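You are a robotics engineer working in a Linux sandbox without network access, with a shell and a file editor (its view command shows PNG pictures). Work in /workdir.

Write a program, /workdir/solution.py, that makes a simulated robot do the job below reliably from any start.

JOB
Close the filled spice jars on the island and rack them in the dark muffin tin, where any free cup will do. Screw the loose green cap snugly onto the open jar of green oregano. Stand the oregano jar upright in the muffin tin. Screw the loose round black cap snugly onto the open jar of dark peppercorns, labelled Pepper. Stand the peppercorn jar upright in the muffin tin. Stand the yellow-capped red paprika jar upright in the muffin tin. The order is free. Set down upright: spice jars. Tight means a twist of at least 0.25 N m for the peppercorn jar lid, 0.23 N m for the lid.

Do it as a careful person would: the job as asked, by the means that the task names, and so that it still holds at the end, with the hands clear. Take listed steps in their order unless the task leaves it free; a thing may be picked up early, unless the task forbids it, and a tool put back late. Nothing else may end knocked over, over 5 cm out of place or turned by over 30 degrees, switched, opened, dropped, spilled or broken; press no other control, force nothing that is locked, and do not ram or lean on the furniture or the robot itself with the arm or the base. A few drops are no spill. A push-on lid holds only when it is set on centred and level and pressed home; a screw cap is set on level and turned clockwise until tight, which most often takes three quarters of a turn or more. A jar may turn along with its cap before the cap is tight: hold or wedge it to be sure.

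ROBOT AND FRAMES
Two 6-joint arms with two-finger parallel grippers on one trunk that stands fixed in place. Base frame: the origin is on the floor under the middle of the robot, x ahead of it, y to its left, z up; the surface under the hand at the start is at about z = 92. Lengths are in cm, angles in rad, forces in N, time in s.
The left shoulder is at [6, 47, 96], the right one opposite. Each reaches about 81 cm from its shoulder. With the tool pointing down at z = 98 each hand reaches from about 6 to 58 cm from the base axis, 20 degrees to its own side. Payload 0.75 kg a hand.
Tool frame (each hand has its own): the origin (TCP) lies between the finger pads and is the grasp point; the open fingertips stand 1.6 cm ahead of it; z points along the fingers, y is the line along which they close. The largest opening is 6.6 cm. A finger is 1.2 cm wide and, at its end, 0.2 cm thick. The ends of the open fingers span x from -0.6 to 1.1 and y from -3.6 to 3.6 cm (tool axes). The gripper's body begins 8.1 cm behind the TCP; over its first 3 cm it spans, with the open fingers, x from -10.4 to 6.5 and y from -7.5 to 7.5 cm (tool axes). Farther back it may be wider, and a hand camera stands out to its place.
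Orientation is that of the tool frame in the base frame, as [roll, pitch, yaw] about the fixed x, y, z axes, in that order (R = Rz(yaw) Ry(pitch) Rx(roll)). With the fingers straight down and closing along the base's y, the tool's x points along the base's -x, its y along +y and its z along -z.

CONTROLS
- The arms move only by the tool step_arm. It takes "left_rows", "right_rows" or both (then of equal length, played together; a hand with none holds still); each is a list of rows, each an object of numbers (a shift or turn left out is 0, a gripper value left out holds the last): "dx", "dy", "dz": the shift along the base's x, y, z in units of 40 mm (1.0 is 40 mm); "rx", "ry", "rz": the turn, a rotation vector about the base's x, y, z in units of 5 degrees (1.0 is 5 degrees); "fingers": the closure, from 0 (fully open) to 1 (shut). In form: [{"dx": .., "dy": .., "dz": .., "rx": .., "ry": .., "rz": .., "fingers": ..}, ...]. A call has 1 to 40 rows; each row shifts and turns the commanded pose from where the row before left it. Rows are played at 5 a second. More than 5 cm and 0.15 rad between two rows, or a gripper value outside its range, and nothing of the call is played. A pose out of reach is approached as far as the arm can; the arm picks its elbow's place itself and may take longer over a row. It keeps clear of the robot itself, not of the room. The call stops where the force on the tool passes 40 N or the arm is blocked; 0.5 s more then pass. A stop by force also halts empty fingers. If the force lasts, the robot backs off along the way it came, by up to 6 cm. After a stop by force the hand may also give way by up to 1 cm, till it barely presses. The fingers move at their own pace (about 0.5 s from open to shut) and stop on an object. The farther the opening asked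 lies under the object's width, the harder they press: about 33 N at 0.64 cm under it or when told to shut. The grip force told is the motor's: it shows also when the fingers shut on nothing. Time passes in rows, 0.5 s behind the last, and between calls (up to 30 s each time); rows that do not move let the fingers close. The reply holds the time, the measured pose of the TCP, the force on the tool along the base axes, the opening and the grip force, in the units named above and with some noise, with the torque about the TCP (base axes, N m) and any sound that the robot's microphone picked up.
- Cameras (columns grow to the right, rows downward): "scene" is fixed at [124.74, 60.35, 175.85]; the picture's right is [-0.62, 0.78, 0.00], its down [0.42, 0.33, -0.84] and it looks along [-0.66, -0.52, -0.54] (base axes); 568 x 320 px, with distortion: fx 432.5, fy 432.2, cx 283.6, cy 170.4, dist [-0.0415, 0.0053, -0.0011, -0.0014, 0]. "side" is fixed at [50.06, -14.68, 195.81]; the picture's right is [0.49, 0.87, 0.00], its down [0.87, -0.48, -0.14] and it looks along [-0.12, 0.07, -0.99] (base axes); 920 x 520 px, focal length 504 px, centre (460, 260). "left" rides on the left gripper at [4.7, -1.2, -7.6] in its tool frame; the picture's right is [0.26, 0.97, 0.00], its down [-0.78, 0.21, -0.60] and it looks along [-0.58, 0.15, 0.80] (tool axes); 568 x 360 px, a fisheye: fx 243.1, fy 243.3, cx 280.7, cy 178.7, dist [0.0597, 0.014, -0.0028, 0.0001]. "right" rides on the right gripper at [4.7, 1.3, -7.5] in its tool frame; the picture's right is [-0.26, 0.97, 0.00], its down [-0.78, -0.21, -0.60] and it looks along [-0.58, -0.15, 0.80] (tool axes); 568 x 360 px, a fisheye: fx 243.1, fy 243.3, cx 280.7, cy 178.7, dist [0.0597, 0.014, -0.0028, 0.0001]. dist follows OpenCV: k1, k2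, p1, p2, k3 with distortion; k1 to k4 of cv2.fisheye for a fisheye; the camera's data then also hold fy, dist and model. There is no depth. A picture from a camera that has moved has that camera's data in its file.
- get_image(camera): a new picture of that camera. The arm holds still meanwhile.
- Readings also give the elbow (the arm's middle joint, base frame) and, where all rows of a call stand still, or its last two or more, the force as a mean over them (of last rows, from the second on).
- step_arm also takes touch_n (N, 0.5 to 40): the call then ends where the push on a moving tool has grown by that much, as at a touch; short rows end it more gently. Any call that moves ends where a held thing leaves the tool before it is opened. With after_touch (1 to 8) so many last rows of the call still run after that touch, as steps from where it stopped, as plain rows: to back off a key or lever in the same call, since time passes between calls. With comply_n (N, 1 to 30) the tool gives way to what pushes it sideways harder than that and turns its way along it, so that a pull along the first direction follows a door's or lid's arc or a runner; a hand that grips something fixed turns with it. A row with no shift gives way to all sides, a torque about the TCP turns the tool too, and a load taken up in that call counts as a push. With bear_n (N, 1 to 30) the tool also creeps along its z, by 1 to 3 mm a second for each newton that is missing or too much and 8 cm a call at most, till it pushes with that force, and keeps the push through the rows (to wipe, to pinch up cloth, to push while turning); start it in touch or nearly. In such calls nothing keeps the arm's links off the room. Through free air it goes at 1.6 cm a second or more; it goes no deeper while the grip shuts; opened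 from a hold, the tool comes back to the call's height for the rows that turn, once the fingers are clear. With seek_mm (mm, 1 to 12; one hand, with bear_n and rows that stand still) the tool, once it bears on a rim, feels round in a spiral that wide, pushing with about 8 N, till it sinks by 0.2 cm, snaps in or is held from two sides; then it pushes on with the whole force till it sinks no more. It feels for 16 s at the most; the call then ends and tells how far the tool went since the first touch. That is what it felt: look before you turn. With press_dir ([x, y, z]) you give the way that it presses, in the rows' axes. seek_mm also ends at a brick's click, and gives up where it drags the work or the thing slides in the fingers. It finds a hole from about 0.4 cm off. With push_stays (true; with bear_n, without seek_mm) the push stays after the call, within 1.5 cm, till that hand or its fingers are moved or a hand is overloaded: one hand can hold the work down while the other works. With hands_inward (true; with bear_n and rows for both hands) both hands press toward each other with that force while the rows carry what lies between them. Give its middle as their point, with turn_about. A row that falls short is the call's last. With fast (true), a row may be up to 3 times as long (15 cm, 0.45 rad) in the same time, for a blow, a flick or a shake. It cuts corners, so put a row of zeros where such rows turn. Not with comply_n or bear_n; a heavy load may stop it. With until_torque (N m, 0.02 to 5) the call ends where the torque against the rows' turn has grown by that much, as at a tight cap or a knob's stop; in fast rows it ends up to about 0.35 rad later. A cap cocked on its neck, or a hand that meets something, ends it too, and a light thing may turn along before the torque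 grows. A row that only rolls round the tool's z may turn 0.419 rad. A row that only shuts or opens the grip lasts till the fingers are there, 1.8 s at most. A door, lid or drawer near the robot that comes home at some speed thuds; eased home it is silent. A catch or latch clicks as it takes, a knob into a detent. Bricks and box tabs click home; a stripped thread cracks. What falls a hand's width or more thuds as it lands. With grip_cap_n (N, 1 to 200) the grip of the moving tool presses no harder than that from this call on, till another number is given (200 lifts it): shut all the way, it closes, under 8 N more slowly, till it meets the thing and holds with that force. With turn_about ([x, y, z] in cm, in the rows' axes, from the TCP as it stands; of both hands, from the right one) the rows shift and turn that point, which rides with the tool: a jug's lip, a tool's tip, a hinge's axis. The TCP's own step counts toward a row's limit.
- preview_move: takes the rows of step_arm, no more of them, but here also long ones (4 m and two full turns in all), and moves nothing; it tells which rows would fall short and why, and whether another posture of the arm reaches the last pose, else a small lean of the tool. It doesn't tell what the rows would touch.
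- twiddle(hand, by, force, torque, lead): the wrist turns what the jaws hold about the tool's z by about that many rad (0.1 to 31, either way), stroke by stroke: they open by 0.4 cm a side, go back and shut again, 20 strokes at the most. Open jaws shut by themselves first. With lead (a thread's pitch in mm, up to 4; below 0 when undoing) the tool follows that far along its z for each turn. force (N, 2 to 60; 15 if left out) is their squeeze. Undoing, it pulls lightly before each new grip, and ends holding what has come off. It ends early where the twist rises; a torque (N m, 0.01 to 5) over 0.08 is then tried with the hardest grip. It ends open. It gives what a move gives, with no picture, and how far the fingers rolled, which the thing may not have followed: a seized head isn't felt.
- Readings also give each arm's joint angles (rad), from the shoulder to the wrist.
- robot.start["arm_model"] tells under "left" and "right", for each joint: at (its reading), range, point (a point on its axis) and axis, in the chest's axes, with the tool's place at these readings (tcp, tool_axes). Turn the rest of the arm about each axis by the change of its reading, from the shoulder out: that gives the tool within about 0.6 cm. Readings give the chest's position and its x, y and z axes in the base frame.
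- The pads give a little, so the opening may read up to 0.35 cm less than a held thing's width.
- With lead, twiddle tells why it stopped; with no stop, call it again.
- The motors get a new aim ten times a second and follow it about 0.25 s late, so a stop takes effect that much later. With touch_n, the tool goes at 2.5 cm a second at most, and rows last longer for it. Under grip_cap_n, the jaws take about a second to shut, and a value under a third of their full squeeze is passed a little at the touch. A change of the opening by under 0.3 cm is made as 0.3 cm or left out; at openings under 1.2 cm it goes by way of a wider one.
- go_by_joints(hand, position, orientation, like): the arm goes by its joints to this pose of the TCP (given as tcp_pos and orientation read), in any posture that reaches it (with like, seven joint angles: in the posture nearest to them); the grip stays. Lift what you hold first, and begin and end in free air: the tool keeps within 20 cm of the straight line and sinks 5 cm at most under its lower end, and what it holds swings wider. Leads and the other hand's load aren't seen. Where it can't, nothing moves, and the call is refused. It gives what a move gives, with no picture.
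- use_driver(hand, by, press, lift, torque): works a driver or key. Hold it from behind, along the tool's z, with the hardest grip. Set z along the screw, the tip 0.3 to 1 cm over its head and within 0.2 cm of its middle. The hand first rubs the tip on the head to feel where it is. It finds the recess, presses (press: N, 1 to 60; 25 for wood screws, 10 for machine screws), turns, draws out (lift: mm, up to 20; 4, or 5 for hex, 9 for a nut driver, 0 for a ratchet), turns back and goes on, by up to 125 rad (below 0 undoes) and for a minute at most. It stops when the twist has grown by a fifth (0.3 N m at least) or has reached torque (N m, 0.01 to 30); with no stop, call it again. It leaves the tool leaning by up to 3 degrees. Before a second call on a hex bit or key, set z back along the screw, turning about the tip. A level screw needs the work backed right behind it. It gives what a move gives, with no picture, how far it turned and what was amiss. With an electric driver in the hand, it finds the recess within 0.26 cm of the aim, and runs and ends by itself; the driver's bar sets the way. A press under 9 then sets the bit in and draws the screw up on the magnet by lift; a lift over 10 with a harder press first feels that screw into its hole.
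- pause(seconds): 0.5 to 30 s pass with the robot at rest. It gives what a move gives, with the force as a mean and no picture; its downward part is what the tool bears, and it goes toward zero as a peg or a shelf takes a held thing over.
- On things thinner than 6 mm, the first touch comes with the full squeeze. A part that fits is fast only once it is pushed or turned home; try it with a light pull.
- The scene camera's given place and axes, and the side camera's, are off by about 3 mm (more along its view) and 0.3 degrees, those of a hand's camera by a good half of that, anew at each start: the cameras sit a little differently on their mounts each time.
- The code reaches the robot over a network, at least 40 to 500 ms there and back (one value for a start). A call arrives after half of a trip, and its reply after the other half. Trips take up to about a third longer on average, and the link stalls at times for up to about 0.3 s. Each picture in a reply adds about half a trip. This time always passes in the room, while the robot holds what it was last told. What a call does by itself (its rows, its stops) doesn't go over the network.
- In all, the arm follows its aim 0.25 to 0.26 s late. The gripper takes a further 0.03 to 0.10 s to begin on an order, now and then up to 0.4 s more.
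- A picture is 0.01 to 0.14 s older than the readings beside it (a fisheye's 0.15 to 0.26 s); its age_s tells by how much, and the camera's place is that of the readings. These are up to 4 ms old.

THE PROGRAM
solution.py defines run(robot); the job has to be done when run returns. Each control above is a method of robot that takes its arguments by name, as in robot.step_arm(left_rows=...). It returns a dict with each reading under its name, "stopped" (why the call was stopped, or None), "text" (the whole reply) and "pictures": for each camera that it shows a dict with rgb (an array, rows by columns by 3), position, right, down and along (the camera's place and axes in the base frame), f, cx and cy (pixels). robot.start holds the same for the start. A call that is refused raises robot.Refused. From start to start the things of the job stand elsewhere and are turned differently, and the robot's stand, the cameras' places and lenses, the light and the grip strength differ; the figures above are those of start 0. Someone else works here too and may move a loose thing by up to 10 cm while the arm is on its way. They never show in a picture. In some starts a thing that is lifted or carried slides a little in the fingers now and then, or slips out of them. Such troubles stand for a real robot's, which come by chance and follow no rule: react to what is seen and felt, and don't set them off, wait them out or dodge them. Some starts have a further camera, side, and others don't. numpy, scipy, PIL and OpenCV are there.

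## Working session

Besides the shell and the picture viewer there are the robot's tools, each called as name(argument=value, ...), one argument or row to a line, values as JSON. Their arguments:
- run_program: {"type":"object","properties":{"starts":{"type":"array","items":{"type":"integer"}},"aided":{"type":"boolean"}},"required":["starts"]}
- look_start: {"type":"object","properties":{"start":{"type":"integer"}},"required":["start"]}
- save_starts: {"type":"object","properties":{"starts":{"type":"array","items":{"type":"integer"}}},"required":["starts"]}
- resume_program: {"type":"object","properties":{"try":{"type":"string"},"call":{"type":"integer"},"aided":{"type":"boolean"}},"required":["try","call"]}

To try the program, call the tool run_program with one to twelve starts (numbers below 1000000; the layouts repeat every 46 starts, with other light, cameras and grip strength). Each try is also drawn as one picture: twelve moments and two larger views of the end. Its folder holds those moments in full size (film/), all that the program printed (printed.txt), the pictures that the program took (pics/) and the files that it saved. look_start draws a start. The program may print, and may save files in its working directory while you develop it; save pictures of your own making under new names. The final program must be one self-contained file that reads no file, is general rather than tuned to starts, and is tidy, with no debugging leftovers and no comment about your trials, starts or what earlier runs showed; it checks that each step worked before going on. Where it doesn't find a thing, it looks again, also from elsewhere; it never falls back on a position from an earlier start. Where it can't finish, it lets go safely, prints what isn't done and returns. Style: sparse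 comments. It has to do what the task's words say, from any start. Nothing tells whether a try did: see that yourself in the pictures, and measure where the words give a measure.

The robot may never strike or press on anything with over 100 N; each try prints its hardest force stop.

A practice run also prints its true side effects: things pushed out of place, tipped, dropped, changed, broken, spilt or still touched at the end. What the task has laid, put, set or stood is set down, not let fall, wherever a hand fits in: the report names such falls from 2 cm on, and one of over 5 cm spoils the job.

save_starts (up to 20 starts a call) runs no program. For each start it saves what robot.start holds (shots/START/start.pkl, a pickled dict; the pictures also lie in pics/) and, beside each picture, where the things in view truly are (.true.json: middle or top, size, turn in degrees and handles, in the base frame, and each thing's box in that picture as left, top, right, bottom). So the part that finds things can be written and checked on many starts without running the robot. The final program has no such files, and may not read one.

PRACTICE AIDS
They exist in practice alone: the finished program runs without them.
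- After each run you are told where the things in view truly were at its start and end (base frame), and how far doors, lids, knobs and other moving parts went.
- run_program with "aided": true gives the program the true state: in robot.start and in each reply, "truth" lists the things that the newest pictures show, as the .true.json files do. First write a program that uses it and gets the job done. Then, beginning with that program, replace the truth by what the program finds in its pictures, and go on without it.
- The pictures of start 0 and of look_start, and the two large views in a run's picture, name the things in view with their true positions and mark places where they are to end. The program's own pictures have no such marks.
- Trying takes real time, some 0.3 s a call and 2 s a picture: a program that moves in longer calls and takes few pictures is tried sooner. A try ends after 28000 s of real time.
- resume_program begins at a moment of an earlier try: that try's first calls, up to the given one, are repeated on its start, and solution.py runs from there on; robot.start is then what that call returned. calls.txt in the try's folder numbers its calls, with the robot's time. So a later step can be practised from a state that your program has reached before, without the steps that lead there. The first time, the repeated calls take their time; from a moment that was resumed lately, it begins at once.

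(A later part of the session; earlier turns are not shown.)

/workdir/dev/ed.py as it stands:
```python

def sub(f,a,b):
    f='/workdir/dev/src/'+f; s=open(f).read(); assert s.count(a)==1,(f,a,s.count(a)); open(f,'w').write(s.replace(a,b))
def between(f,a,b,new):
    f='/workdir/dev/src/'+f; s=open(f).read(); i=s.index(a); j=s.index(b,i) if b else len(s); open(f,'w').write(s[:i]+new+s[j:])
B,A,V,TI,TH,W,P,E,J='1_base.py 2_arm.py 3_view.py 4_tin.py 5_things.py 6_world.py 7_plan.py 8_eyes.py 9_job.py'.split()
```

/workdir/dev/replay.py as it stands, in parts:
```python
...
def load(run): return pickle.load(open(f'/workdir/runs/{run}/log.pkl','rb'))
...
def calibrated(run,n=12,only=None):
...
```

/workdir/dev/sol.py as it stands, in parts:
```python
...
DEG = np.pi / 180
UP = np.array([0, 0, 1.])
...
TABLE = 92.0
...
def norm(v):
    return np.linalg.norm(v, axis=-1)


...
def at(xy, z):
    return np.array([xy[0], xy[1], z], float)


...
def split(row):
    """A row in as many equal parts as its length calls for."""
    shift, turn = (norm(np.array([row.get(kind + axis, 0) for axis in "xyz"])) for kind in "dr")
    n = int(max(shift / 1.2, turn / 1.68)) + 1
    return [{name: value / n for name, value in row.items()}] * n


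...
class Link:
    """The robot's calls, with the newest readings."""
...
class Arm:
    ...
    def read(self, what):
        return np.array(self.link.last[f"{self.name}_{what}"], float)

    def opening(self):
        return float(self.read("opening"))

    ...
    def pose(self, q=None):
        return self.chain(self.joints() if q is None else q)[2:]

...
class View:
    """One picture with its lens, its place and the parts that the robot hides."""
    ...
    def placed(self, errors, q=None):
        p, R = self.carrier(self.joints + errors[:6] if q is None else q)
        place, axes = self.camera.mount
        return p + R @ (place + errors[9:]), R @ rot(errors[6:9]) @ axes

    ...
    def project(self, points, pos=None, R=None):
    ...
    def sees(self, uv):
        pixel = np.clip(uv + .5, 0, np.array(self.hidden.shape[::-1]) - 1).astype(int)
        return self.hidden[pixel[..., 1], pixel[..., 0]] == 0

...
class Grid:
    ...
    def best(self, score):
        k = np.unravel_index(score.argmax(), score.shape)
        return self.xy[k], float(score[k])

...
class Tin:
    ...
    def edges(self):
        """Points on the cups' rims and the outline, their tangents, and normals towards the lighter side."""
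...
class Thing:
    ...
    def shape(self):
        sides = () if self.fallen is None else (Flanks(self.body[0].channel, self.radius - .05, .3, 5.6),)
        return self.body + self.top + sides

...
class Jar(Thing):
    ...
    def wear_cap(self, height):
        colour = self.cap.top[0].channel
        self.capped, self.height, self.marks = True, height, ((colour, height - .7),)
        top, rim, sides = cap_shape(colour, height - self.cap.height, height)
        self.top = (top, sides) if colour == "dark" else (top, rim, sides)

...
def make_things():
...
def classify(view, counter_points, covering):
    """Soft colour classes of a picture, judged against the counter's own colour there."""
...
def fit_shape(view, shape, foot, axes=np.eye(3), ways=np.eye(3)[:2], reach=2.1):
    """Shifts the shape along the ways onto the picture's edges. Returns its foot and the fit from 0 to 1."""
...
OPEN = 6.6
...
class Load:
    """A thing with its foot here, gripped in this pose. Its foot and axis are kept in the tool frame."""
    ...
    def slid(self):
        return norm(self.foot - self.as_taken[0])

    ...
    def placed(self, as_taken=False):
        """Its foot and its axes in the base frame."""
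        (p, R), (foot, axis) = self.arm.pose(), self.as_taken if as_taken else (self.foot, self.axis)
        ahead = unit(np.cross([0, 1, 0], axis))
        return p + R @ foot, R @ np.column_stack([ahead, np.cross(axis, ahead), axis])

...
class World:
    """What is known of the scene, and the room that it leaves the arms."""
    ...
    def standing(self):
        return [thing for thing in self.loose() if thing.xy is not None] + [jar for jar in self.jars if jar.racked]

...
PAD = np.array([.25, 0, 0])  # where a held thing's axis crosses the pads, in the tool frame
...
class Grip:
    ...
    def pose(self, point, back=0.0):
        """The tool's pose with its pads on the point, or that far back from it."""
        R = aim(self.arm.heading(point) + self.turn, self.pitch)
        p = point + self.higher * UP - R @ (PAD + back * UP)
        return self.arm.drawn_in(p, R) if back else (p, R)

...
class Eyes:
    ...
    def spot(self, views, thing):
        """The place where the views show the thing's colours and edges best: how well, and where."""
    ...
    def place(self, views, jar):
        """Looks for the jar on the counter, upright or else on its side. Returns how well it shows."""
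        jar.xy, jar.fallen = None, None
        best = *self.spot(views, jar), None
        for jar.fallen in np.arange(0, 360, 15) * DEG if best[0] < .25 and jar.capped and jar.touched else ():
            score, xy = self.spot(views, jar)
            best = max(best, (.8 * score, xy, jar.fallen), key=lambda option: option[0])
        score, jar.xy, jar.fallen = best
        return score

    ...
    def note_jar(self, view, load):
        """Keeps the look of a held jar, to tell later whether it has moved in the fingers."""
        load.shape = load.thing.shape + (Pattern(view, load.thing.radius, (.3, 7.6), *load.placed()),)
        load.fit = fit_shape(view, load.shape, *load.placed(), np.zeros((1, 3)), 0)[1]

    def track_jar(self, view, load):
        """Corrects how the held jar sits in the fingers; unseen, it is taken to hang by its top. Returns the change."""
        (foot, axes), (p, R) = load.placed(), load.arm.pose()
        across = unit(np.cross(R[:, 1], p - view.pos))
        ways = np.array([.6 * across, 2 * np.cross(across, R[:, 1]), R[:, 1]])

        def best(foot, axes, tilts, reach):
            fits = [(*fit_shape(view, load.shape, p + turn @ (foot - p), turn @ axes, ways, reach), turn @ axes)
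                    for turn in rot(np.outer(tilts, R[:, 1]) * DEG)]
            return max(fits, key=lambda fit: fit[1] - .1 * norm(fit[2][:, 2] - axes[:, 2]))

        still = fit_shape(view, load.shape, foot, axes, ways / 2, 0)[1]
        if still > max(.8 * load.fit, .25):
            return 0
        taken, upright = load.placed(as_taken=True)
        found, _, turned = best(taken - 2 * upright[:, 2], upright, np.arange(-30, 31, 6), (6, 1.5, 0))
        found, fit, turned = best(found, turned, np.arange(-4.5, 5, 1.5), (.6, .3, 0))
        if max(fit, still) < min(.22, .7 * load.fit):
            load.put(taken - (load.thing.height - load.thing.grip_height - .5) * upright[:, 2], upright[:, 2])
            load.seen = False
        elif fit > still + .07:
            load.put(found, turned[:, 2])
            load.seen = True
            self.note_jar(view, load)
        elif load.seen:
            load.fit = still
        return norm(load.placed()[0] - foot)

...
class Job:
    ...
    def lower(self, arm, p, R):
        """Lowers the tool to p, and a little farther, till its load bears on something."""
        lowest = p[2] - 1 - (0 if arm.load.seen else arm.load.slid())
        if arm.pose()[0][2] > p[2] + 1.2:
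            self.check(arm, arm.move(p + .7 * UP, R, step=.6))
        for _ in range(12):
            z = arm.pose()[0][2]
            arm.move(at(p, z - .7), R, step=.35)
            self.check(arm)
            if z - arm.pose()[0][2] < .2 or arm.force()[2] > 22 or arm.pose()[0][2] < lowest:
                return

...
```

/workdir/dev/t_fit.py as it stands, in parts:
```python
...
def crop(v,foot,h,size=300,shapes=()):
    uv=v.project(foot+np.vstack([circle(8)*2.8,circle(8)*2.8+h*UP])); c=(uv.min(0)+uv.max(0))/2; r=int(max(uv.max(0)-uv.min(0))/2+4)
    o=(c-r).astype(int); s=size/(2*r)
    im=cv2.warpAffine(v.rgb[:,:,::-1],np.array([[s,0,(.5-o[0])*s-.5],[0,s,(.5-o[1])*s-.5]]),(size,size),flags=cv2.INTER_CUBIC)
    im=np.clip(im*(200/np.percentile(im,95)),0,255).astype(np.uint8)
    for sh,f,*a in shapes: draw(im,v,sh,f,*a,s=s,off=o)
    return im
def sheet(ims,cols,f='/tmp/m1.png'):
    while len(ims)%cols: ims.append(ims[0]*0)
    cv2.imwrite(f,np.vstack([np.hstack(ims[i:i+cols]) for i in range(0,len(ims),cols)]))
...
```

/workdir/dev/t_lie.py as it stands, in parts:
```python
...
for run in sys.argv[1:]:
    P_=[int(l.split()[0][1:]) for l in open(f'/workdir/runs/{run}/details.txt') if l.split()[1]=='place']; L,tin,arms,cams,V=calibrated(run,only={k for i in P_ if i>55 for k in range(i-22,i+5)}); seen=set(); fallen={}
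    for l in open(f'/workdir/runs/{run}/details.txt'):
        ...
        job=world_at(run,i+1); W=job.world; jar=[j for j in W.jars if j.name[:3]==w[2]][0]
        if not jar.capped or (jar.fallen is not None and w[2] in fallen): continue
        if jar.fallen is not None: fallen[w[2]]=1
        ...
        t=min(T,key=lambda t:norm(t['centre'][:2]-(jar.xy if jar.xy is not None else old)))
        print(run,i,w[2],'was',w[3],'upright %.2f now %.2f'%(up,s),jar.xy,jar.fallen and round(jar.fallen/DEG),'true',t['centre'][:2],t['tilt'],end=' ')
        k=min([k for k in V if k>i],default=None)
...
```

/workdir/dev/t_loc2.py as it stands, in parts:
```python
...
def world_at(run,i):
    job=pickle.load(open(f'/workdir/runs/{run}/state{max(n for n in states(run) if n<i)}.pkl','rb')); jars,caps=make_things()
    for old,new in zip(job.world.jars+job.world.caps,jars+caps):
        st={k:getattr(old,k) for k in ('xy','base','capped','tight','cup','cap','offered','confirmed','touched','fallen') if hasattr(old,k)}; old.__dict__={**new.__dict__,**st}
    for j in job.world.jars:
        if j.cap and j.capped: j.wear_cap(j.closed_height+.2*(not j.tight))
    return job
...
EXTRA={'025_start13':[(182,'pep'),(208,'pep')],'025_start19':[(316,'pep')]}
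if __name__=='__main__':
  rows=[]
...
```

View /tmp/m1.png

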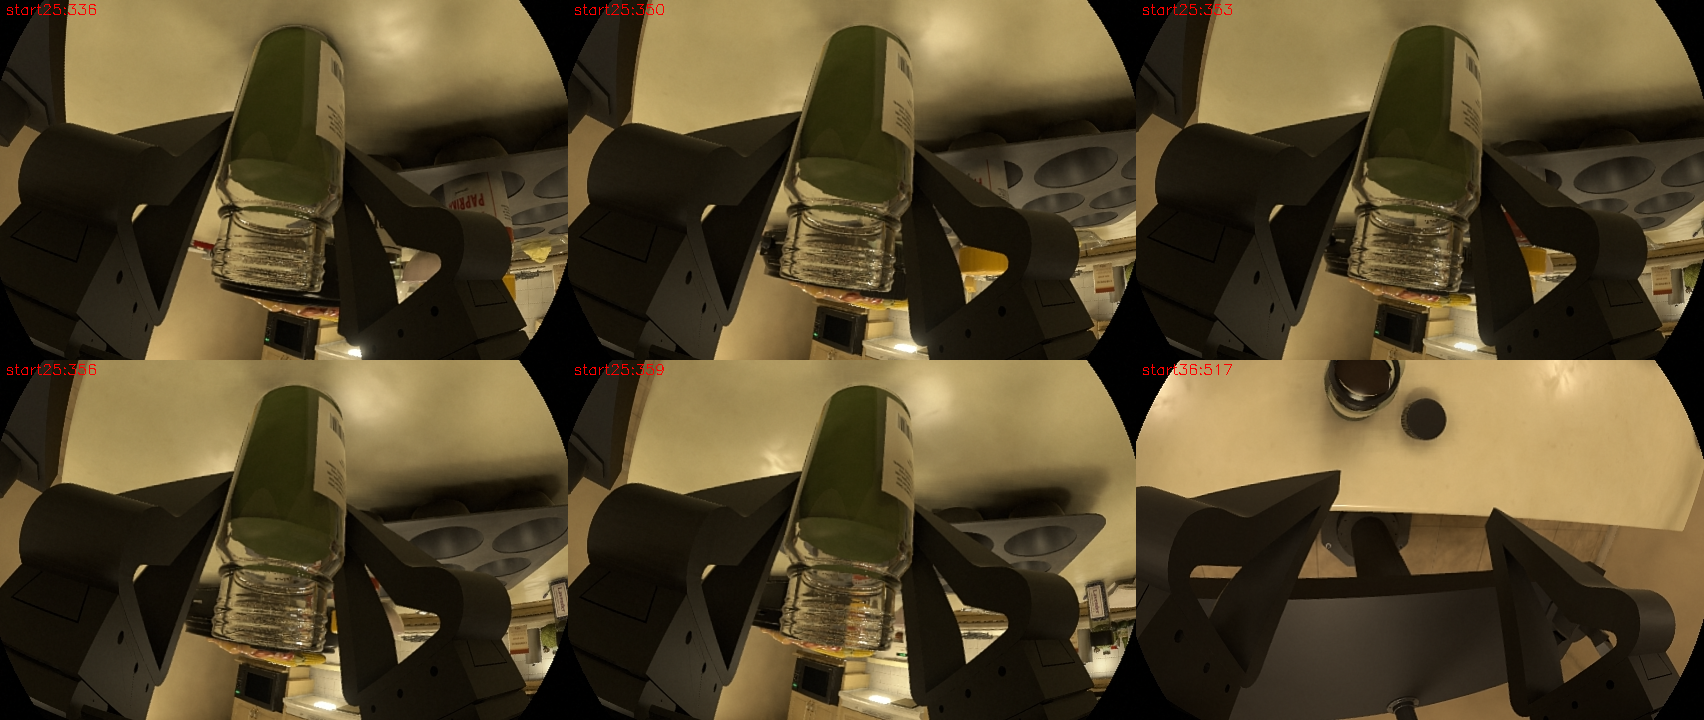

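```bash
cd /workdir/dev; cat > mk_track.py <<'EOF'
# extracts held-jar picture sequences with truth into small pickles
from t_loc2 import *
import gzip
os.makedirs('/workdir/dev/trk',exist_ok=True)
for run in sys.argv[1:]:
    if os.path.exists(f'trk/{run}.pkl') or not os.path.exists(f'/workdir/runs/{run}/cal.pkl'): continue
    L=load(run); seqs=[]; cur=None
    if not L[0][2].get('truth'): continue
    for l in open(f'/workdir/runs/{run}/details.txt'):
        w=l.split(); i=int(w[0][1:])
        if w[1]=='grasp':
            cur=None
            if w[2] in('pap','ore','pep') and i+1<len(L) and L[i+1][0]=='get_image': cur=dict(kind=w[2],idx=[i+1]); seqs.append(cur)
        elif w[1]=='load' and cur and w[2]==cur['kind']: cur['idx'].append(i)
    out=[]
    for s in seqs:
        job=world_at(run,s['idx'][0]); W=job.world; jar=[j for j in W.jars if j.name[:3]==s['kind']][0]
        if jar.fallen is not None or len(s['idx'])<3: continue
        fr=[]
        for i in s['idx']:
            if L[i][0]!='get_image' or 'left_tcp_pos' in L[i][2]: i=max(k for k in range(i+1) if L[k][0]=='get_image')
            rd=[L[k][2] for k in range(i) if 'left_tcp_pos' in L[k][2]][-1]; (c,p),=L[i][2]['pictures'].items()
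            fr.append((i,c,p,{k:v for k,v in rd.items() if k not in('pictures','text','truth')},L[i][2].get('truth')))
        out.append(dict(kind=s['kind'],capped=jar.capped,tight=jar.tight,frames=fr,tin=(W.tin.x,W.tin.y,W.tin.yaw)))
    st={k:v for k,v in L[0][2].items() if k not in('text','truth')}
    pickle.dump((st,pickle.load(open(f'/workdir/runs/{run}/cal.pkl','rb'))[0],out),open(f'trk/{run}.pkl','wb')); print(run,len(out),sum(len(o['frames']) for o in out),end='; ')
EOF
ulimit -v 2500000; time timeout 560 python mk_track.py $(cd ../runs; ls -d 025_* 026_* 029_* 031_* 032_*); du -sh trk
```

```text
025_start10 6 66; 025_start11 5 59; 025_start13 4 62; 025_start14 6 74; 025_start15 6 67; 025_start16 5 80; 025_start17 4 54; 025_start18 5 76; 025_start19 5 56; 025_start2 5 74; 025_start7 5 84; 025_start9 5 56; 026_start2 6 70; 026_start20 5 75; 026_start23 5 60; 026_start24 5 68; 026_start25 6 72; 026_start26 6 64; 026_start27 5 57; 026_start28 5 64; 026_start29 4 61; 026_start30 4 52; 026_start32 8 98; 026_start33 5 64; 1023M	trkTraceback (most recent call last):
  File "/workdir/dev/mk_track.py", line 17, in <module>
    job=world_at(run,s['idx'][0]); W=job.world; jar=[j for j in W.jars if j.name[:3]==s['kind']][0]
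  File "/workdir/dev/t_loc2.py", line 6, in world_at
    job=pickle.load(open(f'/workdir/runs/{run}/state{max(n for n in states(run) if n<i)}.pkl','rb')); jars,caps=make_things()
                                                     ~~~^^^^^^^^^^^^^^^^^^^^^^^^^^^^^^^
ValueError: max() iterable argument is empty

real	0m8.651s
user	0m2.282s
sys	0m2.211s
```

```bash
cd /workdir/dev; sed -i "s/        job=world_at(run,s\['idx'\]\[0\]);/        if not any(n<s['idx'][0] for n in states(run)): continue\n        job=world_at(run,s['idx'][0]);/" mk_track.py; ulimit -v 2500000; timeout 560 python mk_track.py $(cd ../runs; ls -d 031_* 032_*); cat > t_track.py <<'EOF'
# replays the jar tracker: t_track.py [pattern]
from replay import *
import types,sol
def replay(f,verbose=False):
    st,cal,seqs=pickle.load(open(f,'rb')); rows=[]
    class R_: start=st
    link=Link(R_); arms=[Arm(link,n) for n in('left','right')]; W=World(arms); E=Eyes(link,W)
    for n,e in cal.items():
        if n in E.cameras: E.cameras[n].errors=e
    for a in arms: a.zero=cal[a.name][:6]
    for s in seqs:
        W.tin=Tin(*s['tin']); jar=[j for j in make_things()[0] if j.name[:3]==s['kind']][0]
        if s['capped'] and jar.cap: jar.wear_cap(jar.closed_height+.2*(not s['tight']))
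        rel0=None
        for k,(i,c,pic,rd,T) in enumerate(s['frames']):
            link.last=rd; arm=arms[c=='right']; v=View(pic,E.cameras[c]); v.rgb=pic['rgb']; p,R=arm.pose()
            T=[t for t in T or [] if t['name'].endswith('jar')]; t=min(T,key=lambda t:norm(t['centre']-p),default=None)
            rel=None if t is None or norm(t['centre']-p)>8 else t['centre'][2]-p[2]
            if k==0:
                foot=at(p+R@PAD,TABLE); g=Grip(arm,0); found,fit=fit_shape(v,jar.shape,foot,jar.axes,np.eye(3),(.75,.75,.45))
                arm.load=load=Load(jar,g,found if fit>.25 else foot,(p,R)); E.note_jar(v,load); rel0=rel; fit0=load.fit; continue
            if arm.opening()<2*jar.radius-1.2: break
            r=E.track_jar(v,load)
            if k==1 and rel is not None and rel0 is not None and abs(rel-rel0)<.35: rel0=rel
            est=(load.placed(True)[0]-load.placed()[0])[2]
            rows.append((os.path.basename(f)[:-4],i,s['kind']+'C'*s['capped'],np.nan if rel is None or rel0 is None else rel0-rel,est,r,fit0,load.fit,load.seen,arm.opening(),t and t['tilt'],np.degrees(np.arccos(min(1,load.placed()[1][2,2]))),getattr(load,'dbg',None)))
    return rows
if __name__=='__main__':
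    rows=[r for f in sorted(glob.glob('trk/%s.pkl'%(sys.argv[1] if len(sys.argv)>1 else '*'))) for r in replay(f)]
    pickle.dump(rows,open('/tmp/trk.pkl','wb'))
    A=np.array([r[3:8] for r in rows],float); err=abs(A[:,0]-A[:,1]); print(len(rows),'err>.6:',(err>.6).sum(),'>1:',(err>1).sum(),'fit0',np.percentile(A[:,3],[0,2,10,50]))
    last=None
    for r,e in zip(rows,err):
        if (e>.6 and last!=(r[0],r[2],round(e))) or r[5]>.4: print('%s #%d %s true %.1f est %.1f chg %.1f fit0 %.2f fit %.2f seen %d o%.2f tilt %s/%.0f'%r[:12],'BAD'*bool(e>.6))
        last=(r[0],r[2],round(e)) if e>.6 else None
EOF
time timeout 560 python t_track.py
```

```text
031_start1 10 139; 031_start14 8 112; 031_start25 6 89; 031_start33 6 80; 031_start40 5 82; 031_start7 8 115; 032_start1 5 57; 032_start14 6 75; 032_start25 4 50; 032_start36 4 75; 032_start44 6 60; 032_start7 5 85; 2434 err>.6: 9 >1: 0 fit0 [0.24 0.39 0.51 0.62]
025_start10 #73 papC true 1.9 est 2.7 chg 2.8 fit0 0.62 fit 0.58 seen 1 o4.10 tilt 1/9 BAD
025_start10 #292 ore true 1.8 est 2.1 chg 2.1 fit0 0.49 fit 0.46 seen 1 o4.25 tilt 2/2 
025_start14 #477 pepC true 0.1 est -0.1 chg 0.9 fit0 0.61 fit 0.49 seen 1 o4.56 tilt 8/8 
025_start16 #72 papC true 0.1 est 0.6 chg 0.7 fit0 0.56 fit 0.54 seen 1 o4.22 tilt 3/6 
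025_start16 #74 papC true 0.0 est 0.6 chg 0.0 fit0 0.56 fit 0.41 seen 1 o4.22 tilt 4/7 BAD
025_start16 #80 papC true 0.0 est 0.6 chg 0.0 fit0 0.56 fit 0.20 seen 1 o4.22 tilt 5/8 BAD
025_start16 #88 papC true 1.9 est 2.4 chg 3.2 fit0 0.56 fit 0.44 seen 1 o4.32 tilt 0/3 
025_start16 #90 papC true 1.9 est 2.0 chg 2.8 fit0 0.56 fit 0.57 seen 1 o4.15 tilt 2/3 
025_start16 #313 pepC true 0.2 est 0.2 chg 0.6 fit0 0.53 fit 0.45 seen 1 o4.18 tilt 4/3 
025_start16 #460 oreC true 2.3 est 2.2 chg 2.3 fit0 0.64 fit 0.66 seen 1 o4.15 tilt 1/0 
025_start2 #107 papC true 0.7 est 0.0 chg 0.0 fit0 0.65 fit 0.50 seen 1 o4.13 tilt 1/0 BAD
025_start2 #117 papC true 0.7 est 0.1 chg 0.0 fit0 0.65 fit 0.48 seen 1 o4.09 tilt 1/0 BAD
025_start2 #268 oreC true 1.8 est 1.6 chg 1.6 fit0 0.58 fit 0.60 seen 1 o4.17 tilt 0/1 
025_start2 #347 pep true 2.2 est 2.4 chg 2.8 fit0 0.39 fit 0.40 seen 1 o4.55 tilt 1/1 
026_start2 #119 papC true 1.0 est 0.4 chg 0.9 fit0 0.65 fit 0.57 seen 1 o4.09 tilt 1/3 
026_start2 #249 oreC true 2.2 est 2.0 chg 2.1 fit0 0.60 fit 0.63 seen 1 o4.13 tilt 2/0 
026_start2 #313 pep true -0.0 est -0.1 chg 1.2 fit0 0.36 fit 0.47 seen 1 o4.55 tilt 0/6 
026_start20 #287 oreC true 0.5 est 0.2 chg 0.5 fit0 0.61 fit 0.52 seen 1 o3.81 tilt 3/3 
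026_start20 #459 pepC true 0.4 est 0.4 chg 0.5 fit0 0.59 fit 0.49 seen 1 o4.39 tilt 1/1 
026_start24 #413 oreC true 0.3 est 0.2 chg 0.7 fit0 0.71 fit 0.71 seen 1 o3.81 tilt 2/2 
026_start25 #76 papC true 2.1 est 2.1 chg 2.1 fit0 0.65 fit 0.65 seen 1 o4.03 tilt 0/1 
026_start25 #483 pepC true 1.8 est 1.8 chg 1.8 fit0 0.61 fit 0.60 seen 1 o4.52 tilt 0/2 
026_start26 #64 papC true 1.7 est 1.8 chg 1.8 fit0 0.67 fit 0.66 seen 1 o4.39 tilt 1/1 
026_start28 #360 pepC true -0.1 est -0.0 chg 0.5 fit0 0.47 fit 0.47 seen 1 o4.52 tilt 0/2 
026_start30 #254 pep true 0.8 est 0.9 chg 0.9 fit0 0.49 fit 0.56 seen 1 o4.47 tilt 0/1 
026_start32 #138 papC true 3.5 est 3.4 chg 3.5 fit0 0.60 fit 0.56 seen 1 o3.74 tilt 2/7 
026_start32 #636 oreC true 0.8 est 0.4 chg 0.5 fit0 0.64 fit 0.61 seen 1 o4.09 tilt 3/4 
031_start14 #289 papC true -0.0 est -0.2 chg 1.0 fit0 0.65 fit 0.66 seen 1 o4.00 tilt 12/11 
031_start25 #238 pepC true -0.1 est -0.0 chg 0.9 fit0 0.61 fit 0.49 seen 1 o4.46 tilt 1/5 
031_start25 #518 oreC true 0.5 est 0.4 chg 0.5 fit0 0.71 fit 0.70 seen 1 o4.09 tilt 3/3 
031_start33 #162 papC true 1.9 est 1.8 chg 1.8 fit0 0.67 fit 0.71 seen 1 o4.12 tilt 1/2 
031_start40 #97 papC true 0.2 est 0.1 chg 0.5 fit0 0.61 fit 0.57 seen 1 o3.94 tilt 1/2 
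031_start40 #103 papC true 0.1 est 0.1 chg 0.6 fit0 0.61 fit 0.64 seen 1 o3.91 tilt 5/4 
031_start7 #68 papC true 2.2 est 2.1 chg 2.1 fit0 0.62 fit 0.56 seen 1 o4.11 tilt 1/3 
032_start25 #289 pepC true 0.6 est 0.0 chg 0.0 fit0 0.51 fit 0.19 seen 1 o4.39 tilt 1/1 BAD
032_start25 #291 pepC true 0.5 est 0.6 chg 0.6 fit0 0.51 fit 0.46 seen 1 o4.39 tilt 1/1 
032_start7 #624 pepC true 0.2 est 0.4 chg 0.4 fit0 0.56 fit 0.56 seen 1 o4.41 tilt 4/4 
real	5m23.609s
user	5m6.044s
sys	0m18.569s
```

```bash
cd /workdir/dev; cat > /tmp/e9.py <<'EOF'
import sys; sys.path.insert(0,'/workdir/dev')
s=open('t_track.py').read()
s=s.replace("def replay(f,verbose=False):","def replay(f,jit=0,pick=None):").replace("    for s in seqs:\n","    for s in seqs if pick is None else [s for s in seqs if any(x[0]==pick for x in s['frames'])]:\n").replace("foot=at(p+R@PAD,TABLE);","foot=at(p+R@PAD,TABLE)+jit;")
open('t_track.py','w').write(s)
EOF
python /tmp/e9.py; python - <<'EOF'
s=open('/workdir/dev/sol.py').read()
s=s.replace("        if max(fit, still) < min(.22, .7 * load.fit):","""        load.dbg = (len(load.shape[-1].edges[0]), round(still,2), round(fit,2), round(fit_shape(view, load.shape[-1:], foot, axes, ways / 2, 0)[1],2), round(fit_shape(view, load.shape[-1:], found, turned, ways / 2, 0)[1],2), round(float(norm(found-foot)),1))
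        if max(fit, still) < min(.22, .7 * load.fit):""").replace("        still = fit_shape(view, load.shape, foot, axes, ways / 2, 0)[1]\n","        still = fit_shape(view, load.shape, foot, axes, ways / 2, 0)[1]; load.dbg = None\n")
open('/workdir/dev/sol.py','w').write(s)
EOF
cat > /tmp/t8.py <<'EOF'
import sys; sys.path.insert(0,'/workdir/dev')
from t_track import *
rng=np.random.default_rng(0)
for k in range(10):
    rows=replay('trk/032_start25.pkl',rng.normal(0,.15,3),359); print('fit0 %.2f'%rows[0][6],[(r[1],r[-1]) for r in rows if r[-1]], 'est %.1f'%rows[-1][4])
EOF
ulimit -v 2500000; timeout 300 python /tmp/t8.py; (timeout 560 python t_track.py > /tmp/trk_out.txt 2>&1 &) ; sleep 420; python - <<'EOF'
import pickle,numpy as np
rows=pickle.load(open('/tmp/trk.pkl','rb')); D=[r for r in rows if r[-1]]; print(len(D))
for r in D:
    if r[5]>.4 or r[-1][5]>1.5: print(r[0][2:],r[1],r[2],'true %.1f est %.1f chg %.1f'%r[3:6],r[-1])
EOF
```

```text
fit0 0.47 [(347, (55, 0.37, 0.37, 0.56, 0.44, 1.1)), (353, (55, 0.28, 0.28, 0.52, 0.2, 2.5))] est 0.0
fit0 0.47 [(338, (62, 0.37, 0.39, 0.62, 0.42, 0.5)), (359, (62, 0.25, 0.27, 0.44, 0.3, 0.4))] est 0.0
fit0 0.50 [(341, (56, 0.4, 0.4, 0.61, 0.61, 0.1)), (350, (56, 0.32, 0.35, 0.54, 0.44, 0.3))] est 0.0
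fit0 0.50 [(341, (53, 0.4, 0.41, 0.58, 0.58, 0.2)), (359, (53, 0.28, 0.33, 0.44, 0.36, 1.7))] est 0.0
fit0 0.48 [(338, (45, 0.37, 0.38, 0.54, 0.58, 0.1)), (356, (45, 0.29, 0.33, 0.4, 0.33, 0.2)), (359, (45, 0.23, 0.32, 0.38, 0.13, 4.7))] est 4.7
fit0 0.46 [(347, (53, 0.37, 0.34, 0.54, 0.38, 1.1)), (353, (53, 0.27, 0.28, 0.49, 0.26, 0.2))] est 0.0
fit0 0.47 [(344, (45, 0.36, 0.38, 0.52, 0.45, 0.7)), (359, (45, 0.27, 0.32, 0.42, 0.1, 4.7))] est 0.0
fit0 0.36 [(344, (48, 0.29, 0.36, 0.53, 0.35, 0.1)), (359, (48, 0.25, 0.28, 0.39, 0.09, 5.2))] est 0.0
fit0 0.51 [(344, (61, 0.4, 0.39, 0.6, 0.6, 0.1)), (359, (61, 0.27, 0.28, 0.43, 0.43, 0.1))] est 0.0
fit0 0.48 [(338, (43, 0.37, 0.38, 0.54, 0.6, 0.1)), (359, (43, 0.24, 0.32, 0.38, 0.13, 4.7))] est 4.6
200
5_start10 73 papC true 1.9 est 2.7 chg 2.8 (59, 0.05, 0.39, 0.11, 0.31, 2.8)
5_start10 292 ore true 1.8 est 2.1 chg 2.1 (40, 0.05, 0.37, 0.06, 0.39, 2.1)
5_start14 477 pepC true 0.1 est -0.1 chg 0.9 (95, 0.22, 0.35, 0.38, 0.56, 0.9)
5_start16 72 papC true 0.1 est 0.6 chg 0.7 (61, 0.29, 0.38, 0.26, 0.42, 0.7)
5_start16 76 papC true -0.0 est 0.6 chg 0.0 (52, 0.27, 0.25, 0.1, 0.17, 4.8)
5_start16 88 papC true 1.9 est 2.4 chg 3.2 (52, 0.18, 0.25, 0.06, 0.04, 3.2)
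5_start16 90 papC true 1.9 est 2.0 chg 2.8 (25, 0.11, 0.39, 0.19, 0.23, 2.8)
5_start16 313 pepC true 0.2 est 0.2 chg 0.6 (72, 0.23, 0.36, 0.22, 0.4, 0.6)
5_start16 460 oreC true 2.3 est 2.2 chg 2.3 (100, 0.07, 0.43, 0.11, 0.34, 2.3)
5_start17 374 oreC true -0.0 est 0.0 chg 0.0 (40, 0.32, 0.31, 0.21, 0.13, 6.3)
5_start2 268 oreC true 1.8 est 1.6 chg 1.6 (72, 0.08, 0.4, 0.13, 0.42, 1.6)
5_start2 347 pep true 2.2 est 2.4 chg 2.8 (37, 0.17, 0.35, 0.24, 0.3, 2.8)
5_start7 112 papC true -0.0 est 0.0 chg 0.0 (57, 0.24, 0.28, 0.22, 0.2, 2.1)
6_start2 119 papC true 1.0 est 0.4 chg 0.9 (100, 0.2, 0.4, 0.12, 0.43, 0.9)
6_start2 249 oreC true 2.2 est 2.0 chg 2.1 (70, 0.03, 0.41, 0.04, 0.29, 2.1)
6_start2 313 pep true -0.0 est -0.1 chg 1.2 (42, 0.26, 0.37, 0.43, 0.33, 1.2)
6_start20 287 oreC true 0.5 est 0.2 chg 0.5 (66, 0.25, 0.35, 0.29, 0.4, 0.5)
6_start20 459 pepC true 0.4 est 0.4 chg 0.5 (65, 0.3, 0.44, 0.41, 0.62, 0.5)
6_start24 413 oreC true 0.3 est 0.2 chg 0.7 (100, 0.16, 0.58, 0.15, 0.62, 0.7)
6_start25 76 papC true 2.1 est 2.1 chg 2.1 (100, 0.08, 0.54, 0.07, 0.56, 2.1)
6_start25 483 pepC true 1.8 est 1.8 chg 1.8 (90, 0.26, 0.51, 0.36, 0.55, 1.8)
6_start26 64 papC true 1.7 est 1.8 chg 1.8 (100, 0.0, 0.57, 0.05, 0.62, 1.8)
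6_start28 360 pepC true -0.1 est -0.0 chg 0.5 (50, 0.36, 0.45, 0.53, 0.58, 0.5)
6_start30 254 pep true 0.8 est 0.9 chg 0.9 (100, 0.19, 0.5, 0.29, 0.64, 0.9)
6_start32 138 papC true 3.5 est 3.4 chg 3.5 (82, 0.03, 0.24, 0.07, 0.09, 3.5)
6_start32 510 ore true 0.0 est 0.0 chg 0.0 (28, 0.34, 0.4, 0.71, 0.51, 2.6)
6_start32 636 oreC true 0.8 est 0.4 chg 0.5 (86, 0.16, 0.41, 0.23, 0.36, 0.5)
1_start14 289 papC true -0.0 est -0.2 chg 1.0 (98, 0.14, 0.52, 0.16, 0.55, 1.0)
1_start25 238 pepC true -0.1 est -0.0 chg 0.9 (87, 0.22, 0.31, 0.19, 0.25, 0.9)
1_start25 518 oreC true 0.5 est 0.4 chg 0.5 (100, 0.12, 0.54, 0.15, 0.51, 0.5)
1_start33 162 papC true 1.9 est 1.8 chg 1.8 (100, 0.04, 0.61, 0.07, 0.64, 1.8)
1_start40 97 papC true 0.2 est 0.1 chg 0.5 (97, 0.23, 0.45, 0.35, 0.56, 0.5)
1_start40 103 papC true 0.1 est 0.1 chg 0.6 (86, 0.36, 0.45, 0.49, 0.49, 0.6)
1_start7 68 papC true 2.2 est 2.1 chg 2.1 (58, 0.14, 0.37, 0.18, 0.3, 2.1)
2_start25 291 pepC true 0.5 est 0.6 chg 0.6 (50, 0.17, 0.31, 0.15, 0.23, 0.6)
2_start25 359 ore true 0.0 est 0.0 chg 0.0 (45, 0.26, 0.31, 0.4, 0.1, 4.7)
2_start7 624 pepC true 0.2 est 0.4 chg 0.4 (93, 0.3, 0.42, 0.44, 0.57, 0.4)
```

```bash
cd /workdir/dev; cat > /tmp/e10.py <<'EOF'
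import sys; sys.path.insert(0,'/workdir/dev')
from ed import *
sub(E, '''        if max(fit, still) < min(.22, .7 * load.fit):
''', '''        before, after = (fit_shape(view, load.shape[-1:], *place, ways / 2, 0)[1] for place in ((foot, axes), (found, turned)))
        if max(fit, still) < min(.22, .7 * load.fit) and before < .35:
''')
sub(E, "        elif fit > still + .07:", "        elif fit > still + .07 and after > before - .06:  # the label has to have moved along")
sub(J, "lowest = p[2] - 1 - (0 if arm.load.seen else arm.load.slid())", "lowest = p[2] - 1 - arm.load.slid()")
sub(E, "if best[0] < .25 and jar.capped and jar.touched else ():", "if best[0] < .25 and jar.touched else ():")
EOF
python /tmp/e10.py; cat src/[1-9]_*.py > sol.py; sed -i 's/        if not jar.capped or (jar.fallen is not None and w\[2\] in fallen): continue/        if jar.capped==OPEN_ or seenk.get(w[2],0)>=2: continue\n        seenk[w[2]]=seenk.get(w[2],0)+1; jar.touched=True/; s/seen=set(); fallen={}/seen=set(); fallen={}; seenk={}/; s/^for run in sys.argv\[1:\]:/OPEN_=sys.argv[1]=="open"\nfor run in sys.argv[2:]:/' t_lie.py; sed -i "s/t\['tilt'\],end=' ')/t['tilt'],t['yaw'],end=' ')/" t_lie.py; ulimit -v 2500000; for r in 028_start0 028_start3 028_start5 028_start12 028_start21 028_start22 032_start25 032_start36; do grep -o "TIP.*" ../runs/$r/printed.txt | cut -c1-14 | tr '\n' ' '; echo; timeout 120 python t_lie.py open $r; done
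```

```text
TIP pap 0 !#68 
028_start0 94 ore was 0.47 upright 0.46 now 0.46 [40.82 16.33] None true [40.9, 16.2] 0 44.0 
028_start0 94 pep was 0.34 upright 0.33 now 0.33 [ 38.82 -15.02] None true [38.6, -15.5] 0 143.0 
028_start0 110 ore was 0.39 upright 0.39 now 0.39 [40.99 16.41] None true [40.9, 16.2] 0 44.0 
028_start0 110 pep was 0.38 upright 0.38 now 0.38 [ 38.77 -15.54] None true [38.6, -15.5] 0 143.0 

TIP pap 270 !# 
028_start5 92 ore was 0.43 upright 0.43 now 0.43 [39.3  26.95] None true [39.8, 26.2] 0 -41.0 
028_start5 92 pep was 0.38 upright 0.38 now 0.38 [40.05 -1.82] None true [40.0, -2.5] 0 134.0 
TIP ore 68 !#6 TIP pep 248    
TIP ore 22 !#6 TIP pep 315 !# 
TIP ore 315 !# 

032_start25 144 ore was 0.40 upright 0.40 now 0.40 [36.74 -3.25] None true [36.6, -3.5] 0 68.0 
032_start25 144 pep was 0.31 upright 0.29 now 0.29 [ 27.99 -11.64] None true [27.6, -11.9] 0 -77.0 

032_start36 227 ore was 0.43 upright 0.44 now 0.44 [53.84 34.8 ] None true [54.0, 34.8] 0 52.0 
032_start36 227 pep was 0.35 upright 0.40 now 0.40 [46.25 14.  ] None true [46.4, 14.1] 0 116.0 
032_start36 571 pep was 0.09 upright 0.09 now 0.10 [ 71.16 -64.83] 150 true [53.9, 12.5] 75 99.0 Traceback (most recent call last):
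  File "/workdir/dev/t_lie.py", line 22, in <module>
    t=min(T,key=lambda t:norm(t['centre'][:2]-(jar.xy if jar.xy is not None else old)))
  File "/workdir/dev/t_lie.py", line 22, in <lambda>
    t=min(T,key=lambda t:norm(t['centre'][:2]-(jar.xy if jar.xy is not None else old)))
                              ~~~~~~~~~~~~~~~^^~~~~~~~~~~~~~~~~~~~~~~~~~~~~~~~~~~~~~~
TypeError: unsupported operand type(s) for -: 'list' and 'NoneType'
Traceback (most recent call last):
  File "/workdir/dev/t_lie.py", line 22, in <module>
    t=min(T,key=lambda t:norm(t['centre'][:2]-(jar.xy if jar.xy is not None else old)))
  File "/workdir/dev/t_lie.py", line 22, in <lambda>
    t=min(T,key=lambda t:norm(t['centre'][:2]-(jar.xy if jar.xy is not None else old)))
                              ~~~~~~~~~~~~~~~^^~~~~~~~~~~~~~~~~~~~~~~~~~~~~~~~~~~~~~~
TypeError: unsupported operand type(s) for -: 'list' and 'NoneType'
```

```bash
cd /workdir/dev; cat > t_lie2.py <<'EOF'
# lying OPEN jars: place scores and the parts of the score at the true place
from t_loc2 import *
ims=[]
for run,i,kind in [a.split(':') for a in sys.argv[1:]]:
    i=int(i); L,tin,arms,cams,V=calibrated(run,only=set(range(i-24,i+1))); job=world_at(run,i); W=job.world; jar=[j for j in W.jars if j.name[:3]==kind][0]
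    ks=[k for k in V if i-24<=k<=i]; first=max(k for k in ks if V[k].camera.name=='scene'); ks=[k for k in ks if k>=first-1]; vs=[V[k] for k in ks]
    jar.xy=None; jar.touched=True
    for v in vs: classify(v,W.counter.points,W.standing())
    t=[t for v in vs for t in v.truth if t['name'].endswith('jar') and ('pep' in t['name'])==(kind=='pep') and t['tilt']>70][0]
    up=job.eyes.spot(vs,jar); sc={}
    for jar.fallen in np.arange(0,360,15)*DEG:
        s,xy=job.eyes.spot(vs,jar); sc[round(jar.fallen/DEG)]=(s,xy)
    top=sorted(sc.items(),key=lambda kv:-kv[1][0])[:5]
    print(run,i,kind,'true',t['centre'][:2],'upright %.2f'%up[0],up[1],'|',*['%d:%.2f%s'%(a,s,None if xy is None else xy.round(0)) for a,(s,xy) in top])
    c=np.array(t['centre'])
    for v in sorted([v for v in vs if v.sees(v.project(c[None]))[0]],key=lambda v:norm(v.pos-c))[:3]:
        jar.fallen,(s,jar.xy)=top[0][0]*DEG,top[0][1]
        ims.append(crop(v,c-6*UP,12,280,[(jar.shape,jar.foot(),jar.axes)] if jar.xy is not None else []))
    del L,V
sheet(ims,6)
EOF
for r in 028_start12 028_start21 028_start22 032_start25; do echo $r $(grep " place " ../runs/$r/details.txt | awk '{print $1$3$4}' | tr '\n' ' '); done
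```

```text
028_start12 #50pap0.55 #50ore0.29 #50pep0.15 #93pap0.56 #93ore0.05 #93pep0.31
028_start21 #50pap0.51 #50ore0.29 #50pep0.30 #93pap0.62 #93ore0.05 #93pep0.25 #132pap0.61 #132ore0.05 #132pep0.19 #164pap0.62 #164ore0.05 #164pep0.19 #190pap0.62 #190ore0.05 #190pep0.18 #222pap0.62 #222ore0.05 #222pep0.19 #245pap0.61 #245ore0.05 #245pep0.19 #277pap0.61 #277ore0.05 #277pep0.19
028_start22 #50pap0.66 #50ore0.37 #50pep0.36 #96pap0.52 #96ore0.05 #96pep0.35
032_start25 #49pap0.71 #49ore0.39 #49pep0.18 #144ore0.40 #144pep0.31 #387ore0.05 #408ore0.05 #423ore0.05 #444ore0.05 #459ore0.05
```

```bash
cd /workdir/dev; ls; wc -l src/*; cat t_lie2.py; ls /workdir
```

```text
build.sh
cam.py
ds.py
e1.py
e2.py
e3.py
e4.py
e5.py
e6.py
ed.py
errfit.py
ev2.py
ev3.py
events.py
fing.py
fing2.py
grip.py
lag.py
lag2.py
lib0.py
lib1.py
logger.py
m1.png
m2.png
mk_track.py
mlog.py
mont.py
plot.py
replay.py
sol.py
solmod_shim.py
src
src_v1
src_v2
src_v3
src_v4
src_v5
summ.py
summ2.py
t_a.py
t_cal.py
t_cap.py
t_cap2.py
t_cap3.py
t_chroma.py
t_cls.py
t_cmd.py
t_crop.py
t_dbg.py
t_det.py
t_dry.py
t_ext.py
t_fit.py
t_geo.py
t_hand.py
t_lie.py
t_lie2.py
t_load.py
t_loc.py
t_loc2.py
t_mask.py
t_open.py
t_pep.py
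t_pics.py
t_ref.py
t_route.py
t_seat.py
t_show.py
t_sig.py
t_stand.py
t_stand2.py
t_tight.py
t_tin.py
t_tinfix.py
t_tinhaul.py
t_tinmv.py
t_track.py
t_twist.py
t_x.py
tin1.py
tinfit.py
trace.py
trk
x_a.py
x_b.py
x_c.py
x_look.py
x_move.py
x_noside.py
x_r.py
x_res.py
x_seat.py
x_survey.py
x_tip.py
x_tip2.py
   74 src/1_base.py
  220 src/2_arm.py
  156 src/3_view.py
  145 src/4_tin.py
  248 src/5_things.py
  174 src/6_world.py
  329 src/7_plan.py
  306 src/8_eyes.py
  393 src/9_job.py
 2045 total
# lying OPEN jars: place scores and the parts of the score at the true place
from t_loc2 import *
ims=[]
for run,i,kind in [a.split(':') for a in sys.argv[1:]]:
    i=int(i); L,tin,arms,cams,V=calibrated(run,only=set(range(i-24,i+1))); job=world_at(run,i); W=job.world; jar=[j for j in W.jars if j.name[:3]==kind][0]
    ks=[k for k in V if i-24<=k<=i]; first=max(k for k in ks if V[k].camera.name=='scene'); ks=[k for k in ks if k>=first-1]; vs=[V[k] for k in ks]
    jar.xy=None; jar.touched=True
    for v in vs: classify(v,W.counter.points,W.standing())
    t=[t for v in vs for t in v.truth if t['name'].endswith('jar') and ('pep' in t['name'])==(kind=='pep') and t['tilt']>70][0]
    up=job.eyes.spot(vs,jar); sc={}
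    for jar.fallen in np.arange(0,360,15)*DEG:
        s,xy=job.eyes.spot(vs,jar); sc[round(jar.fallen/DEG)]=(s,xy)
    top=sorted(sc.items(),key=lambda kv:-kv[1][0])[:5]
    print(run,i,kind,'true',t['centre'][:2],'upright %.2f'%up[0],up[1],'|',*['%d:%.2f%s'%(a,s,None if xy is None else xy.round(0)) for a,(s,xy) in top])
    c=np.array(t['centre'])
    for v in sorted([v for v in vs if v.sees(v.project(c[None]))[0]],key=lambda v:norm(v.pos-c))[:3]:
        jar.fallen,(s,jar.xy)=top[0][0]*DEG,top[0][1]
        ims.append(crop(v,c-6*UP,12,280,[(jar.shape,jar.foot(),jar.axes)] if jar.xy is not None else []))
    del L,V
sheet(ims,6)
dev
pics
runs
shots
solution.py
start0
```

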